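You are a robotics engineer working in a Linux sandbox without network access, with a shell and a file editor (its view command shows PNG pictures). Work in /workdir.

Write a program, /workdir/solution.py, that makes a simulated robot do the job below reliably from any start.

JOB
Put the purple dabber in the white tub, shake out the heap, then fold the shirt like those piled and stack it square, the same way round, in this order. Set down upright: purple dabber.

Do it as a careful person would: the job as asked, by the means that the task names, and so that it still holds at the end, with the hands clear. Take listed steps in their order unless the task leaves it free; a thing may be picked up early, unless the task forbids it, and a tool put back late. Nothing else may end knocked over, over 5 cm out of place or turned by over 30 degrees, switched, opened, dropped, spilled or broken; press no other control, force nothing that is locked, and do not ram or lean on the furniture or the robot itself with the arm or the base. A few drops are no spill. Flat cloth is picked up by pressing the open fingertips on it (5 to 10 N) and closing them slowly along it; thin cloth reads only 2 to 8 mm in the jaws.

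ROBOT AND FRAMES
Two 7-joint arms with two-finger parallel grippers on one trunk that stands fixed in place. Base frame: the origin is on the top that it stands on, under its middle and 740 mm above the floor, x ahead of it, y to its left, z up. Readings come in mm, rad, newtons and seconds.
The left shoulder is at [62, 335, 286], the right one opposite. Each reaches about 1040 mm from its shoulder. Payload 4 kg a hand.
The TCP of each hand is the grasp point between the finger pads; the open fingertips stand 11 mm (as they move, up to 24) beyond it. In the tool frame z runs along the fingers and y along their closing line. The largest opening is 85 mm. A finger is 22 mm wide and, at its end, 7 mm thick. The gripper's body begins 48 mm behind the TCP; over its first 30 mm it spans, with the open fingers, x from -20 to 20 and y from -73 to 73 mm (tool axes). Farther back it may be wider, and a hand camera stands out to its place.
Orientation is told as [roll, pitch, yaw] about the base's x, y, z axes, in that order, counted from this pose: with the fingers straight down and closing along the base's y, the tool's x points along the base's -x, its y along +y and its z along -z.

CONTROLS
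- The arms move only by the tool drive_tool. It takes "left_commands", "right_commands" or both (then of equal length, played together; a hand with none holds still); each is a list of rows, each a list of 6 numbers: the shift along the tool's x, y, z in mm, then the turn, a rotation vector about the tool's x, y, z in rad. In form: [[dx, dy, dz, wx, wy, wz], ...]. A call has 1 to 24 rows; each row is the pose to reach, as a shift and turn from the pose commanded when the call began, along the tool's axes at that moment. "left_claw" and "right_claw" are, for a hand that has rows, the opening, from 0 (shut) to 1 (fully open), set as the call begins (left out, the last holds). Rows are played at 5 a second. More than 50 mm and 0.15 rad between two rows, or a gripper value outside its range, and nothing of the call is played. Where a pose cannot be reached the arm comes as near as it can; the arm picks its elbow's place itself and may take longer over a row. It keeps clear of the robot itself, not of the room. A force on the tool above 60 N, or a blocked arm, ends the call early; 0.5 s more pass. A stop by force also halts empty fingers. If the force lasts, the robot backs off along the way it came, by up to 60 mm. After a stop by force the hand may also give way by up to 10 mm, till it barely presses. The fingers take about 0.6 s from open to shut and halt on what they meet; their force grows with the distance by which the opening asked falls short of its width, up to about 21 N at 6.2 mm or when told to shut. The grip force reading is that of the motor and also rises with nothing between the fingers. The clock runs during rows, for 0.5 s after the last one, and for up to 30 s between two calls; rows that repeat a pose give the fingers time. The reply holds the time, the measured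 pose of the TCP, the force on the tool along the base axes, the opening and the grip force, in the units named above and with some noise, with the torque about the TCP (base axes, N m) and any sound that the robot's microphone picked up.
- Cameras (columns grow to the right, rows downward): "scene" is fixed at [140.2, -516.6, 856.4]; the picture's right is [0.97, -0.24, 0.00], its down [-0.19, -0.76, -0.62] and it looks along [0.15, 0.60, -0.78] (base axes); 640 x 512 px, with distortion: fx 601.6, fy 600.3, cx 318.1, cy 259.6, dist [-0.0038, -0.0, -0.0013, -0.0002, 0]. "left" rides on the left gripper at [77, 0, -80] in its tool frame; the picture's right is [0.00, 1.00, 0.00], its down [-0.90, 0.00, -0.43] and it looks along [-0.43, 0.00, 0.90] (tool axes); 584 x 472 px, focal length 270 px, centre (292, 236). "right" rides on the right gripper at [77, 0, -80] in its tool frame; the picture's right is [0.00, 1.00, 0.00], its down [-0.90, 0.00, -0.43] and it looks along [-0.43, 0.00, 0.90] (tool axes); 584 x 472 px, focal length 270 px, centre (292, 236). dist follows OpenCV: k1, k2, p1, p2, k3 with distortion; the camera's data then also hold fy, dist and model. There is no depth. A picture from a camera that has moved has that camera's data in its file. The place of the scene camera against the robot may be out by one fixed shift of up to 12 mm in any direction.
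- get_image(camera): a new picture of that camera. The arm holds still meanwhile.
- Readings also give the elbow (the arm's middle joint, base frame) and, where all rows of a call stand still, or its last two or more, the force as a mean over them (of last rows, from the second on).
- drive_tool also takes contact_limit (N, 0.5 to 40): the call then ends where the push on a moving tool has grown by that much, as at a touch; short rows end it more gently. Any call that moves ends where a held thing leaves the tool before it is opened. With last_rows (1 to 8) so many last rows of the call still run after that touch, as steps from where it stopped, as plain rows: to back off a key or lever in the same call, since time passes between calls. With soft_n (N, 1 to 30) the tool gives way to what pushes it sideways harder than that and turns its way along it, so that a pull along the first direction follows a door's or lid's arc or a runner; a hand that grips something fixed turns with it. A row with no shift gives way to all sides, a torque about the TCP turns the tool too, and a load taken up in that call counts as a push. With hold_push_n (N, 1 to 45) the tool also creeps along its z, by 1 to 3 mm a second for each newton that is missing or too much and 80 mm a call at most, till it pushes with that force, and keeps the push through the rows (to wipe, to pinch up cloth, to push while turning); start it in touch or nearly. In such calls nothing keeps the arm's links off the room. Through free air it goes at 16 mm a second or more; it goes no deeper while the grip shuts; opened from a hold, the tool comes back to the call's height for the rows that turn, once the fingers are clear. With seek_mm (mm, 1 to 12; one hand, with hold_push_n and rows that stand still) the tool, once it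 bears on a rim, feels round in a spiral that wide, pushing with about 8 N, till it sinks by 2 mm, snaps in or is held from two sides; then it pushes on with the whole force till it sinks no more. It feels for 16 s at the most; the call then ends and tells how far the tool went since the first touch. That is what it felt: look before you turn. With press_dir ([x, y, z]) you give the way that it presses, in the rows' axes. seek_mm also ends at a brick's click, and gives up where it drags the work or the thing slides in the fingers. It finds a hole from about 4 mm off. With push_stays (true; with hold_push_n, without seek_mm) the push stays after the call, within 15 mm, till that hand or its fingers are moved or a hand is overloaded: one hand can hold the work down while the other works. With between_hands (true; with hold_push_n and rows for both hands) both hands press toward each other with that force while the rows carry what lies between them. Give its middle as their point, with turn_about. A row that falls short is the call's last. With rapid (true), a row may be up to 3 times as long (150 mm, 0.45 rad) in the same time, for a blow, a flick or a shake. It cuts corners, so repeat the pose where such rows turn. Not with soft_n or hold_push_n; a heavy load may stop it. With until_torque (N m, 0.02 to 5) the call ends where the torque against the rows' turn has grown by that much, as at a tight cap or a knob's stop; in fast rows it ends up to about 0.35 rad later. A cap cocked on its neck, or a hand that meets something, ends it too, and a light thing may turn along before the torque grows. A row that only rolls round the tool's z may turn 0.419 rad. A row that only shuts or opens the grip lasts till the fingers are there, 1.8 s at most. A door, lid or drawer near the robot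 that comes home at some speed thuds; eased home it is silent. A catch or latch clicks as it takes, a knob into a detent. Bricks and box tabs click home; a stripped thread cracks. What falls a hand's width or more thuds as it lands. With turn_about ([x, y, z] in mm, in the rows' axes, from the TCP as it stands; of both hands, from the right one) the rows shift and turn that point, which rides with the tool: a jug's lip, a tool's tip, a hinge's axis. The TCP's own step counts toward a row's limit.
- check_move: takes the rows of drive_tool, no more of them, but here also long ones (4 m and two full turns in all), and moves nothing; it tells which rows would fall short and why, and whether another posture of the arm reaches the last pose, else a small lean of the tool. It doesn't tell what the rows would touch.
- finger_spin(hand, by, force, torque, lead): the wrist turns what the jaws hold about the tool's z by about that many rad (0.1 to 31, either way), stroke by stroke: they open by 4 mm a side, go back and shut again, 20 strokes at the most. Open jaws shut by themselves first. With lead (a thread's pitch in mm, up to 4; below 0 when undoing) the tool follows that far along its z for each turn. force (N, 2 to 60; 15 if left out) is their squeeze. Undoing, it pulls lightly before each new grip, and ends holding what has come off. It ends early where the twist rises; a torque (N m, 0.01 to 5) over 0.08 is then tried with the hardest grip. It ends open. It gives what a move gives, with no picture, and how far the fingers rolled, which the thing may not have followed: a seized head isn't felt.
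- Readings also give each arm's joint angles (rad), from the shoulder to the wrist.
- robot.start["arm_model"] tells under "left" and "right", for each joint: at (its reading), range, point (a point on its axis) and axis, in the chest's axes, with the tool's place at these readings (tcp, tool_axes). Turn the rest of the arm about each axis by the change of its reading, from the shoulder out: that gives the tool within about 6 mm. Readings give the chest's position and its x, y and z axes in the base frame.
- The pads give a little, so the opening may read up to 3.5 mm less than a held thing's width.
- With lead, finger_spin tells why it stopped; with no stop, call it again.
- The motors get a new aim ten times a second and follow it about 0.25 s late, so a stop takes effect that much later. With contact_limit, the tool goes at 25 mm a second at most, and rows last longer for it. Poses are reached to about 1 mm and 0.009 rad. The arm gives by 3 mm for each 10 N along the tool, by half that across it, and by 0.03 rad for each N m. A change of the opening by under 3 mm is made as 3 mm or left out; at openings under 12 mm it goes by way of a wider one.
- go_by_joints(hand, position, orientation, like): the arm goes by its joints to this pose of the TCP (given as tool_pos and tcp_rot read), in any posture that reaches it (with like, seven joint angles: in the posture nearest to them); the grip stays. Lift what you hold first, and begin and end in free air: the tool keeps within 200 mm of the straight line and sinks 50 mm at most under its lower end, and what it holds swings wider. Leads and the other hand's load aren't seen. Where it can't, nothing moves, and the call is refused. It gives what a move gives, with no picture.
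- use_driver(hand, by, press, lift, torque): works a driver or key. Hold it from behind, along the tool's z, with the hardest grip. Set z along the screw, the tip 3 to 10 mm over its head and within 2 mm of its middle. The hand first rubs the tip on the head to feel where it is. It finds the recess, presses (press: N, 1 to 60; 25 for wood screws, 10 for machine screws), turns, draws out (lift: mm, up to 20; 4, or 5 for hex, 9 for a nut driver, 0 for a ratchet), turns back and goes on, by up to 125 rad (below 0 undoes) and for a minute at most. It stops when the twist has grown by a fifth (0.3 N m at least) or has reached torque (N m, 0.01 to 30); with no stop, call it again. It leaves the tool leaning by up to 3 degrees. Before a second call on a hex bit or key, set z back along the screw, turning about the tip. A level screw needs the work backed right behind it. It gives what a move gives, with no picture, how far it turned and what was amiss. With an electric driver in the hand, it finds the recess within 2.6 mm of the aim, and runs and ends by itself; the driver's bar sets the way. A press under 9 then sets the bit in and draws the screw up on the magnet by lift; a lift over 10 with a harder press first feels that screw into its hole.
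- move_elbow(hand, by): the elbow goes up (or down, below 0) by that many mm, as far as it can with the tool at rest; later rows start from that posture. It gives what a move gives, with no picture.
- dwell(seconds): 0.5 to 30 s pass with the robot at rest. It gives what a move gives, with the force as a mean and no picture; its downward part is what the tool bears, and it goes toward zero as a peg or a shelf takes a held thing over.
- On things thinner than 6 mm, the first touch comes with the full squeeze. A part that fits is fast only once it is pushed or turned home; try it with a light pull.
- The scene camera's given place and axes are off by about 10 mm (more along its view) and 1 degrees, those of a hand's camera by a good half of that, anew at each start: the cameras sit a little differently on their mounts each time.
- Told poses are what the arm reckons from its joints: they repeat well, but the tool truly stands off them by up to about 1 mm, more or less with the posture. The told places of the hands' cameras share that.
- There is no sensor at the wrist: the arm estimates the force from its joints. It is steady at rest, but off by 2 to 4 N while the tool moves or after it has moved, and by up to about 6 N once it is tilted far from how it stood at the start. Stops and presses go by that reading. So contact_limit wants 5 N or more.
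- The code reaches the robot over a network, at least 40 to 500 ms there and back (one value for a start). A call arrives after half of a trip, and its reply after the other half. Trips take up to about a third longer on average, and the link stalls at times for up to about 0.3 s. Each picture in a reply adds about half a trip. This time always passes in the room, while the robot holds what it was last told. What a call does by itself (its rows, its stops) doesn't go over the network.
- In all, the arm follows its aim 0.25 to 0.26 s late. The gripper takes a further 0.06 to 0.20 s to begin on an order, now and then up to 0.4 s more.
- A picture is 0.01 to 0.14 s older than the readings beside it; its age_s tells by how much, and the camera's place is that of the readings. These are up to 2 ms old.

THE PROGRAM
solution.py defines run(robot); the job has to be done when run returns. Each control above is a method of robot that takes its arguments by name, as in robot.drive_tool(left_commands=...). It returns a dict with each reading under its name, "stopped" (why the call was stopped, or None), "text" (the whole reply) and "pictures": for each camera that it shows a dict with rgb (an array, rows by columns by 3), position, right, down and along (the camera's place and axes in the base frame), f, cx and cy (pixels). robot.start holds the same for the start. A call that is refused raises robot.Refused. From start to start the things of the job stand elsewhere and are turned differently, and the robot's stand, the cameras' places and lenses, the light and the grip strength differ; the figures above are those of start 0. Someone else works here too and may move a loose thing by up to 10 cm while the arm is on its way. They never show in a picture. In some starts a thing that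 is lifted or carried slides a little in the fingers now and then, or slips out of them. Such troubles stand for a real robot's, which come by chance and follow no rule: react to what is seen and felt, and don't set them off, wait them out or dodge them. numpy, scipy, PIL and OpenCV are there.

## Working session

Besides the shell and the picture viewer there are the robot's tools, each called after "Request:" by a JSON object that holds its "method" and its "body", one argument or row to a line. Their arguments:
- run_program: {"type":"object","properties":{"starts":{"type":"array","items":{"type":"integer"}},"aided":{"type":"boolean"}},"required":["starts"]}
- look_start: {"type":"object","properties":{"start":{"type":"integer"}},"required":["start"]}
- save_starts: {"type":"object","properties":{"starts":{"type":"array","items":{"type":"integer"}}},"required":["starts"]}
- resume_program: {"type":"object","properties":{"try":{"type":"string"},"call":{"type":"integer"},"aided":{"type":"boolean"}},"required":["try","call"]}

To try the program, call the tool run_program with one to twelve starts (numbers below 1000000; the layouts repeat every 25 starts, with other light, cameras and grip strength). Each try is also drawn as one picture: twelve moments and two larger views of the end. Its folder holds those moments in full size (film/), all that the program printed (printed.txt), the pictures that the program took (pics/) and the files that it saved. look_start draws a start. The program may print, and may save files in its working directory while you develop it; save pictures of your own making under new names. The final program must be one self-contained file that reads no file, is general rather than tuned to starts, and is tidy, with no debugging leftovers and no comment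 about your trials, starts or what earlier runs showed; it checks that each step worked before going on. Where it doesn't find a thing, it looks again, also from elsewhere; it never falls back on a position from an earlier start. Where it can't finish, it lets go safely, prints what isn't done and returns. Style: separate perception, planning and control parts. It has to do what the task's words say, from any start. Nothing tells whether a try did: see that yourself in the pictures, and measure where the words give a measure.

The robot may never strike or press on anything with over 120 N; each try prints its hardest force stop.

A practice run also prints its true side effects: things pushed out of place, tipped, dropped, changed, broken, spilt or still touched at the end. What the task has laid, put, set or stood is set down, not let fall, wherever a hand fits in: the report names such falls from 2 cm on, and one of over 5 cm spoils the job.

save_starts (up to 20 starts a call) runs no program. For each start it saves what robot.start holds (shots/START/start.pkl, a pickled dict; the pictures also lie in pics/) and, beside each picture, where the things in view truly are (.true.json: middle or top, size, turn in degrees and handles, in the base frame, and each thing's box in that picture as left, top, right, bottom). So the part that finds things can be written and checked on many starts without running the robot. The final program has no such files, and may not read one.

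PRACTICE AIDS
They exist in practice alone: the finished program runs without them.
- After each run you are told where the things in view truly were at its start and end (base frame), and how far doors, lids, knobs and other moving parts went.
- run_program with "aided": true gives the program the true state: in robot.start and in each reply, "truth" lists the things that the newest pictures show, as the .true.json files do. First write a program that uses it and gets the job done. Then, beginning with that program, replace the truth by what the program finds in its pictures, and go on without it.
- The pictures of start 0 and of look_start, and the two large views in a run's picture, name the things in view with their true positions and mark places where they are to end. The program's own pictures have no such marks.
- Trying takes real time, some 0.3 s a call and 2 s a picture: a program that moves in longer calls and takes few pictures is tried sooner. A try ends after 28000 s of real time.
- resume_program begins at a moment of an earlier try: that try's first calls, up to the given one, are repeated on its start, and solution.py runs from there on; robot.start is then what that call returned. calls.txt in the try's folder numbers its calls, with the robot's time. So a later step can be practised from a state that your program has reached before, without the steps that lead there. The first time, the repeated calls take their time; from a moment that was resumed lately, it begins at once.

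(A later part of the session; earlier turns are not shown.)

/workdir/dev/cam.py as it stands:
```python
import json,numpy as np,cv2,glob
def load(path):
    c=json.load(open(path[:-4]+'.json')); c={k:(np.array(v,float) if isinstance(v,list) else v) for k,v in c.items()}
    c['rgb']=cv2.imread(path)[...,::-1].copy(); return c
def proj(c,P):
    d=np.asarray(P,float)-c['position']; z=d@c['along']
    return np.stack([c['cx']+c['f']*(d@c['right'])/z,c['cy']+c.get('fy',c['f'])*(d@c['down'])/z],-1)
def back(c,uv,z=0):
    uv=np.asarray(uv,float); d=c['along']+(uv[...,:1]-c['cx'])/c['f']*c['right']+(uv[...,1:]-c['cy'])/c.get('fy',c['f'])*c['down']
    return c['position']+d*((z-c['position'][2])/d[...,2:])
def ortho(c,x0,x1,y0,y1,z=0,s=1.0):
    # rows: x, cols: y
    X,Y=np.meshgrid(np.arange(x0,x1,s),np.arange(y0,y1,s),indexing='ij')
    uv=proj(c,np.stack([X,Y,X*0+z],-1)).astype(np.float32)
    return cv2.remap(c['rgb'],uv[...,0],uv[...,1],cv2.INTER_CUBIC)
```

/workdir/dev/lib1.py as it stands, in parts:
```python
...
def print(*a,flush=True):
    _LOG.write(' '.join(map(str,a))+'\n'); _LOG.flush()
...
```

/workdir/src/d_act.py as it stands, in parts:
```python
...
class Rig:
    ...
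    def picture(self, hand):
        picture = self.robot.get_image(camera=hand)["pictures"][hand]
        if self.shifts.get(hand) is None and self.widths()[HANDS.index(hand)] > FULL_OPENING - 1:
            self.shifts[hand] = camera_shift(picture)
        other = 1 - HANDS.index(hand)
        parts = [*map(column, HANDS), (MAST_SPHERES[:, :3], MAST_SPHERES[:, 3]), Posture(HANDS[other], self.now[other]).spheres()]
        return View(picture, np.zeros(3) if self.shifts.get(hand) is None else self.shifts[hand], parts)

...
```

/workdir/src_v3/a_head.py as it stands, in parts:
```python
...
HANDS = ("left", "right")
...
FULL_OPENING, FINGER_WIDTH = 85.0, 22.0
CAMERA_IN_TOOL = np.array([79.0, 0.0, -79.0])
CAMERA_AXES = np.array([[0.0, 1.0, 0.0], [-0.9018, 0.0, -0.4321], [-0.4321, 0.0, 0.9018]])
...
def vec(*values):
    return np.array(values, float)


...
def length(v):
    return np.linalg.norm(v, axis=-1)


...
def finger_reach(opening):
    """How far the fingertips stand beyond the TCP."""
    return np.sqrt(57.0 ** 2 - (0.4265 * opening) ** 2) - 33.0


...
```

View /workdir/viz/s.png

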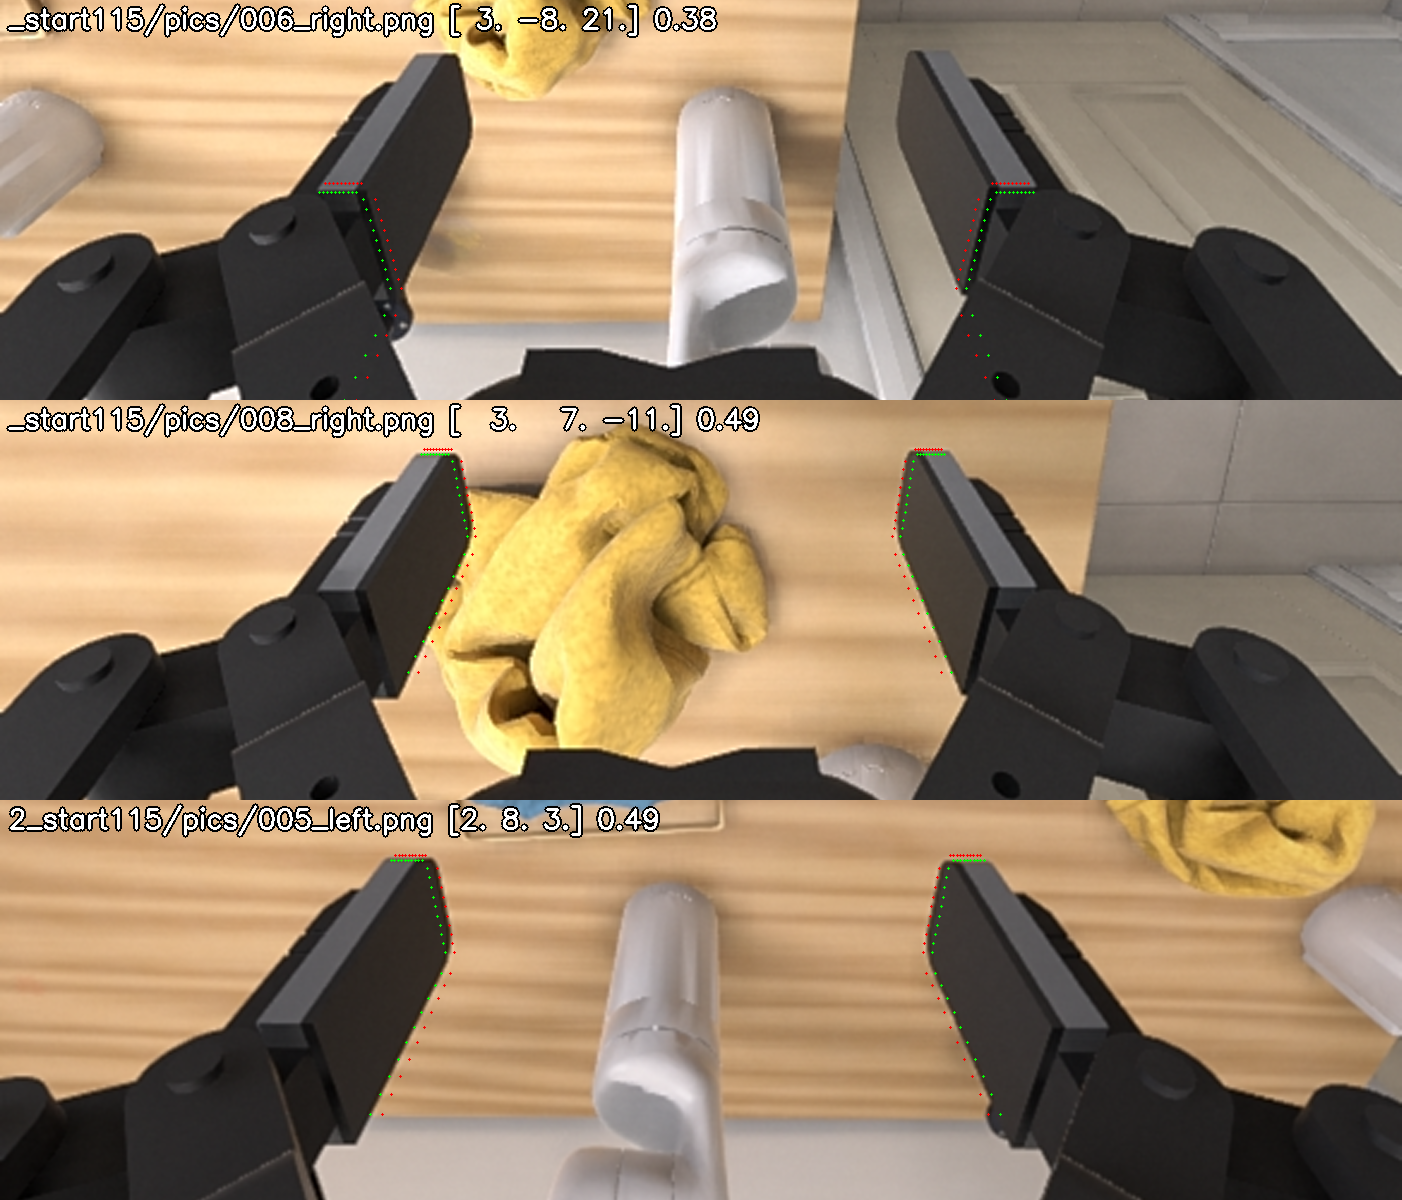

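```bash
cd /workdir/dev; nproc; cat > cs2.py <<'EOF'
import sys,glob,os,re,time,pickle; sys.path.insert(0,'/workdir/dev')
from cam import load
from multiprocessing import Pool
def log(*a): pass
exec(''.join(open(f'/workdir/src/{n}.py').read() for n in('a_head','b_see')))
old=camera_shift
def new(picture):
    light = np.log(cv2.GaussianBlur(picture["rgb"][..., 0].astype(np.float32), (0, 0), 0.7) + 20)
    x, y, z = FINGER_WIDTH / 2, FULL_OPENING / 2, finger_reach(FULL_OPENING) - 1
    edges = [((x, y + 1, z), (x, y + 6, z), (0, 0, 1)), ((x - 2, y, z), (2 - x, y, z), (0, -1, 0)),
             ((-x, y, z - 3), (-x, y, z - 30), (0, -1, 0))]
    shift = np.zeros(3)
    for step, count, gap in ((1.5, 16, 2.0), (0.3, 9, 0.8)):
        beside = np.array([np.vstack([np.linspace(a, b, 10) + side * vec(*out) for a, b, out in edges]) for side in (gap, -gap)])
        beside = (np.concatenate([beside, beside * vec(1, -1, 1)], 1) - CAMERA_IN_TOOL) @ CAMERA_AXES.T
        shifts = shift + step * (np.indices([2 * count + 1] * 3).reshape(3, -1).T - count)
        seen = beside - shifts[:, None, None]
        pixels = vec(picture["cx"], picture["cy"]) - 0.5 + picture["f"] * seen[..., :2] / seen[..., 2:]
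        values = ndimage.map_coordinates(light, [pixels[..., 1], pixels[..., 0]], order=1)
        contrast = np.clip(values[:, 0] - values[:, 1], -0.1, 0.6).mean(1)
        shift = shifts[contrast.argmax()]
    return shift, contrast.max()
def job(a):
    p=load(a[2]); o=old(p); n=new(p); return a,o,n
jobs=[]; seen=set()
for d in sorted(glob.glob('/workdir/runs/03*')+glob.glob('/workdir/runs/026*')):
    L=[l for l in open(d+'/log.txt') if 'get_image' in l]
    fs=sorted(f for f in glob.glob(d+'/pics/*.png') if not os.path.basename(f).startswith('000'))
    for h in HANDS:
        jobs+=[(d[-12:],h,f) for l,f in zip(L,fs) if h in os.path.basename(f) and 'move_dabber' not in l][:3]
print(len(jobs))
with Pool(os.cpu_count()) as P: R=P.map(job,jobs)
pickle.dump(R,open('/tmp/cs.pkl','wb'))
np.set_printoptions(precision=1,suppress=True)
G={}
for a,o,n in R: G.setdefault(a[:2],[]).append((o,*n))
for k,v in G.items():
    N=np.array([x[1] for x in v]); O=np.array([x[0] if x[0] is not None else [99]*3 for x in v]); m=np.median(np.vstack([N,O]),0)
    if max(abs(N-m).max(),abs(O-m).max())>2: print(k,m,'old',abs(O-m).max(1),'new',abs(N-m).max(1),np.round([x[2] for x in v],2).tolist())
print(np.percentile([n[1] for a,o,n in R],[0,1,5,50]))
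EOF
time python3 cs2.py
```

```text
2
246
('s/026_start0', 'left') [-2.7 -2.4  6.4] old [0.3 1.1 8.5] new [0.3 1.1 8.5] [0.4399999976158142, 0.4399999976158142, 0.3400000035762787]
('/026_start13', 'right') [ 0.  -3.   3.9] old [1.2 1.2 7.8] new [1.2 2.4 1.5] [0.38999998569488525, 0.36000001430511475, 0.33000001311302185]
('/026_start14', 'left') [-3.   4.2 -8.4] old [0.  1.8 1.8] new [ 0.  33.3 33. ] [0.46000000834465027, 0.3799999952316284, 0.38999998569488525]
('s/026_start2', 'right') [ 2.7  4.3 10.5] old [0.1 0.3 2. ] new [0.1 0.3 9.3] [0.4399999976158142, 0.47999998927116394, 0.3799999952316284]
('s/026_start3', 'left') [-1.2  4.8  0.6] old [ 0.   0.  17.1] new [ 0.   0.  17.1] [0.5099999904632568, 0.49000000953674316, 0.4099999964237213]
('s/026_start5', 'left') [-3.6  0.  12. ] old [0.6 2.1 0.3] new [0.6 2.1 0.3] [0.4699999988079071, 0.4000000059604645, 0.44999998807907104]
('/030_start13', 'right') [ 0.  -3.   3.8] old [ 1.3  1.3 18.8] new [1.3 1.9 1.4] [0.38999998569488525, 0.3700000047683716, 0.3199999928474426]
('/030_start16', 'left') [-7.2  2.4  3. ] old [4.2 0.  0.6] new [0.6 0.  0.6] [0.47999998927116394, 0.44999998807907104, 0.4300000071525574]
('s/030_start2', 'right') [ 2.7  4.2 10.5] old [0.  0.3 2.4] new [0.  0.3 9.3] [0.4399999976158142, 0.47999998927116394, 0.3799999952316284]
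('s/030_start7', 'right') [-2.4  3.5  1.5] old [1.7 0.1 0.6] new [2.4 0.1 0.8] [0.4099999964237213, 0.4099999964237213, 0.38999998569488525]
('031_start107', 'left') [-0.4  0.9  4.3] old [ 0.2 13.7  0.1] new [0.2 9.8 0.1] [0.46000000834465027, 0.30000001192092896, 0.4399999976158142]
('031_start110', 'left') [ 1.2  0.  -1.7] old [0.2 0.2 1.8] new [0.2 0.2 3.2] [0.5099999904632568, 0.5699999928474426, 0.3400000035762787]
('031_start113', 'left') [-0.6 -4.5 -1.5] old [0.9 0.3 7.5] new [0.9 0.3 4.8] [0.49000000953674316, 0.4300000071525574, 0.3499999940395355]
('031_start113', 'right') [-3.6  1.2  3.3] old [0.  6.3 0. ] new [0. 0. 0.] [0.49000000953674316, 0.4399999976158142, 0.4000000059604645]
('031_start114', 'left') [-5.7 -1.2  8.1] old [0.  2.7 2.7] new [0.  1.8 0. ] [0.4699999988079071, 0.3799999952316284, 0.4399999976158142]
('031_start121', 'right') [-3.3  4.2 -0.6] old [2.4 0.  0. ] new [2.4 0.  0. ] [0.4300000071525574, 0.41999998688697815, 0.4399999976158142]
('032_start103', 'left') [  2.1  -0.3 -11.2] old [ 0.4 30.4  1.1] new [ 0.4 30.4  1.1] [0.5099999904632568, 0.3499999940395355, 0.47999998927116394]
('032_start106', 'right') [ 3.3  0.9 -3. ] old [0.3 0.  6.6] new [0.3 0.  6.6] [0.4699999988079071, 0.4699999988079071, 0.4000000059604645]
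('032_start108', 'left') [ 2.4  3.6 14.7] old [0.3 0.6 5.4] new [0.3 0.3 5.4] [0.44999998807907104, 0.4000000059604645, 0.33000001311302185]
('032_start115', 'right') [  3.3   6.9 -10.9] old [31.9  0.2 32.5] new [0.3 0.2 0.2] [0.4000000059604645, 0.49000000953674316, 0.4000000059604645]
('032_start117', 'right') [-2.2  6.3 -1.6] old [ 2.8  2.1 20. ] new [2.8 2.1 0.6] [0.3700000047683716, 0.3700000047683716, 0.3199999928474426]
('032_start118', 'left') [  1.2  -4.2 -13.1] old [ 0.2 32.2  0.1] new [0.2 1.5 0.8] [0.5199999809265137, 0.3799999952316284, 0.49000000953674316]
[0.3 0.3 0.4 0.5]
real	1m31.387s
user	2m27.243s
sys	0m30.115s
```

```bash
cd /workdir/dev; cat > cs3.py <<'EOF'
import sys,glob,os,re,time,pickle; sys.path.insert(0,'/workdir/dev')
from cam import load
from multiprocessing import Pool
def log(*a): pass
exec(''.join(open(f'/workdir/src/{n}.py').read() for n in('a_head','b_see')))
def new(pictures,prior=0.006,gap0=1.4):
    picture=pictures[0]
    red = np.mean([picture["rgb"][..., 0] for picture in pictures], 0, np.float32)
    light = np.log(cv2.GaussianBlur(red, (0, 0), 0.7) + 20)
    x, y, z = FINGER_WIDTH / 2, FULL_OPENING / 2, finger_reach(FULL_OPENING) - 1
    edges = [((x, y + 1, z), (x, y + 6, z), (0, 0, 1)), ((x - 2, y, z), (2 - x, y, z), (0, -1, 0)),
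             ((-x, y, z - 3), (-x, y, z - 30), (0, -1, 0))]
    shift = np.zeros(3)
    for step, count, gap in ((1.5, 15, gap0), (0.3, 9, 0.8)):
        beside = np.array([np.vstack([np.linspace(a, b, 10) + side * vec(*out) for a, b, out in edges]) for side in (gap, -gap)])
        beside = (np.concatenate([beside, beside * vec(1, -1, 1)], 1) - CAMERA_IN_TOOL) @ CAMERA_AXES.T
        shifts = shift + step * (np.indices([2 * count + 1] * 3).reshape(3, -1).T - count)
        seen = beside - shifts[:, None, None]
        pixels = vec(picture["cx"], picture["cy"]) - 0.5 + picture["f"] * seen[..., :2] / seen[..., 2:]
        values = ndimage.map_coordinates(light, [pixels[..., 1], pixels[..., 0]], order=1)
        contrast = np.clip(values[:, 0] - values[:, 1], -0.1, 0.6).mean(1)
        shift = shifts[(contrast - prior * length(shifts / vec(4, 4, 8)) ** 2).argmax()]
    return shift, contrast.max()
def job(a):
    P=[load(f) for f in a[2]]; return a[:2],[new(P[:n]) for n in range(1,len(P)+1)],[new([p]) for p in P[1:3]]
jobs=[]; seen=set()
for d in sorted(glob.glob('/workdir/runs/03*')+glob.glob('/workdir/runs/026*')):
    L=[l for l in open(d+'/log.txt') if 'get_image' in l]
    fs=sorted(f for f in glob.glob(d+'/pics/*.png') if not os.path.basename(f).startswith('000'))
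    for h in HANDS:
        jobs.append((d[-12:],h,[f for l,f in zip(L,fs) if h in os.path.basename(f) and 'move_dabber' not in l][:4]))
with Pool(os.cpu_count()) as P: R=P.map(job,jobs)
np.set_printoptions(precision=1,suppress=True)
for k,v,s in R:
    N=np.array([x[0] for x in v+s]); m=np.median(N,0)
    if abs(N-m).max()>1.5: print(k,m,'cumulative',abs(N-m).max(1)[:len(v)],'single',abs(N-m).max(1)[len(v):],[round(float(x[1]),2) for x in v])
EOF
time python3 cs3.py
```

```text
('s/026_start0', 'left') [-2.7 -2.2  6.6] cumulative [0.3 0.3 1.4 0.6] single [0.9 8.7] [0.44, 0.45, 0.39, 0.41]
('/026_start13', 'right') [ 0.  -3.   4.5] cumulative [0.3 0.6 2.1 0.3] single [0.6 1.8] [0.38, 0.39, 0.37, 0.38]
('/026_start14', 'left') [-3.   5.4 -8.6] cumulative [1.2 0.6 0.6 2.3] single [0.6 0.6] [0.46, 0.41, 0.39, 0.37]
('s/026_start2', 'right') [ 2.7  4.2 10.8] cumulative [0.3 0.  0.  0. ] single [0.3 9. ] [0.44, 0.48, 0.46, 0.46]
('s/026_start3', 'left') [-1.2  4.8  0.6] cumulative [0.3 0.  0.  0.3] single [ 0.  17.1] [0.51, 0.51, 0.46, 0.44]
('s/026_start7', 'right') [-2.4  3.3  2.1] cumulative [1.8 0. ] single [0.9] [0.41, 0.4]
('/030_start13', 'right') [ 0.  -3.   4.9] cumulative [0.2 0.2 2.5 0.1] single [0.2 2.5] [0.39, 0.39, 0.37, 0.38]
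('s/030_start2', 'right') [ 2.7  4.2 10.8] cumulative [0.3 0.  0.  0. ] single [0.  9.3] [0.44, 0.48, 0.46, 0.47]
('s/030_start7', 'right') [-2.4  3.6  1.6] cumulative [2.2 0.5 0.1 0.4] single [0.1 0.6] [0.41, 0.4, 0.39, 0.4]
('031_start107', 'left') [-0.4  0.6  4.5] cumulative [0.3 1.5 1.2 0.6] single [7.8 0.3] [0.46, 0.41, 0.42, 0.42]
('031_start110', 'left') [ 1.2  0.  -1.6] cumulative [0.1 0.1 0.2 0.5] single [0.1 1.8] [0.51, 0.55, 0.52, 0.53]
('031_start113', 'left') [-0.6 -4.2 -0.8] cumulative [0.1 0.2 0.8 0.1] single [0.8 5.5] [0.49, 0.47, 0.45, 0.46]
('031_start114', 'left') [-5.7 -1.2  8.1] cumulative [0.  0.3 0.  0. ] single [2.7 0. ] [0.47, 0.43, 0.44, 0.45]
('031_start121', 'right') [-3.3  4.2 -0.6] cumulative [2.4 0.  0. ] single [0. 0.] [0.43, 0.42, 0.43]
('032_start103', 'left') [  2.1   0.  -12. ] cumulative [0.3 0.  0.  0.3] single [5.1 0. ] [0.51, 0.43, 0.45, 0.47]
('032_start106', 'right') [ 3.3  0.9 -3. ] cumulative [0.3 0.  0.  0.3] single [0.  6.6] [0.47, 0.48, 0.48, 0.52]
('032_start108', 'left') [ 2.4  3.9 14.4] cumulative [0.3 0.6 0.9 0.3] single [0.6 5.1] [0.45, 0.44, 0.39, 0.4]
('032_start117', 'left') [ 1.2 -6.6 -6.8] cumulative [0.3 0.2 0.2 0.2] single [1.8 0.5] [0.53, 0.45, 0.46, 0.48]
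('032_start117', 'right') [-2.1  7.5 -1. ] cumulative [2.2 1.1 0.3 0.3] single [0.2 0.6] [0.37, 0.39, 0.38, 0.38]
('032_start118', 'left') [  1.2  -4.2 -13.1] cumulative [0.2 0.2 0.1 0.2] single [1.8 0.1] [0.52, 0.44, 0.47, 0.5]
real	1m32.525s
user	2m23.544s
sys	0m29.903s
```

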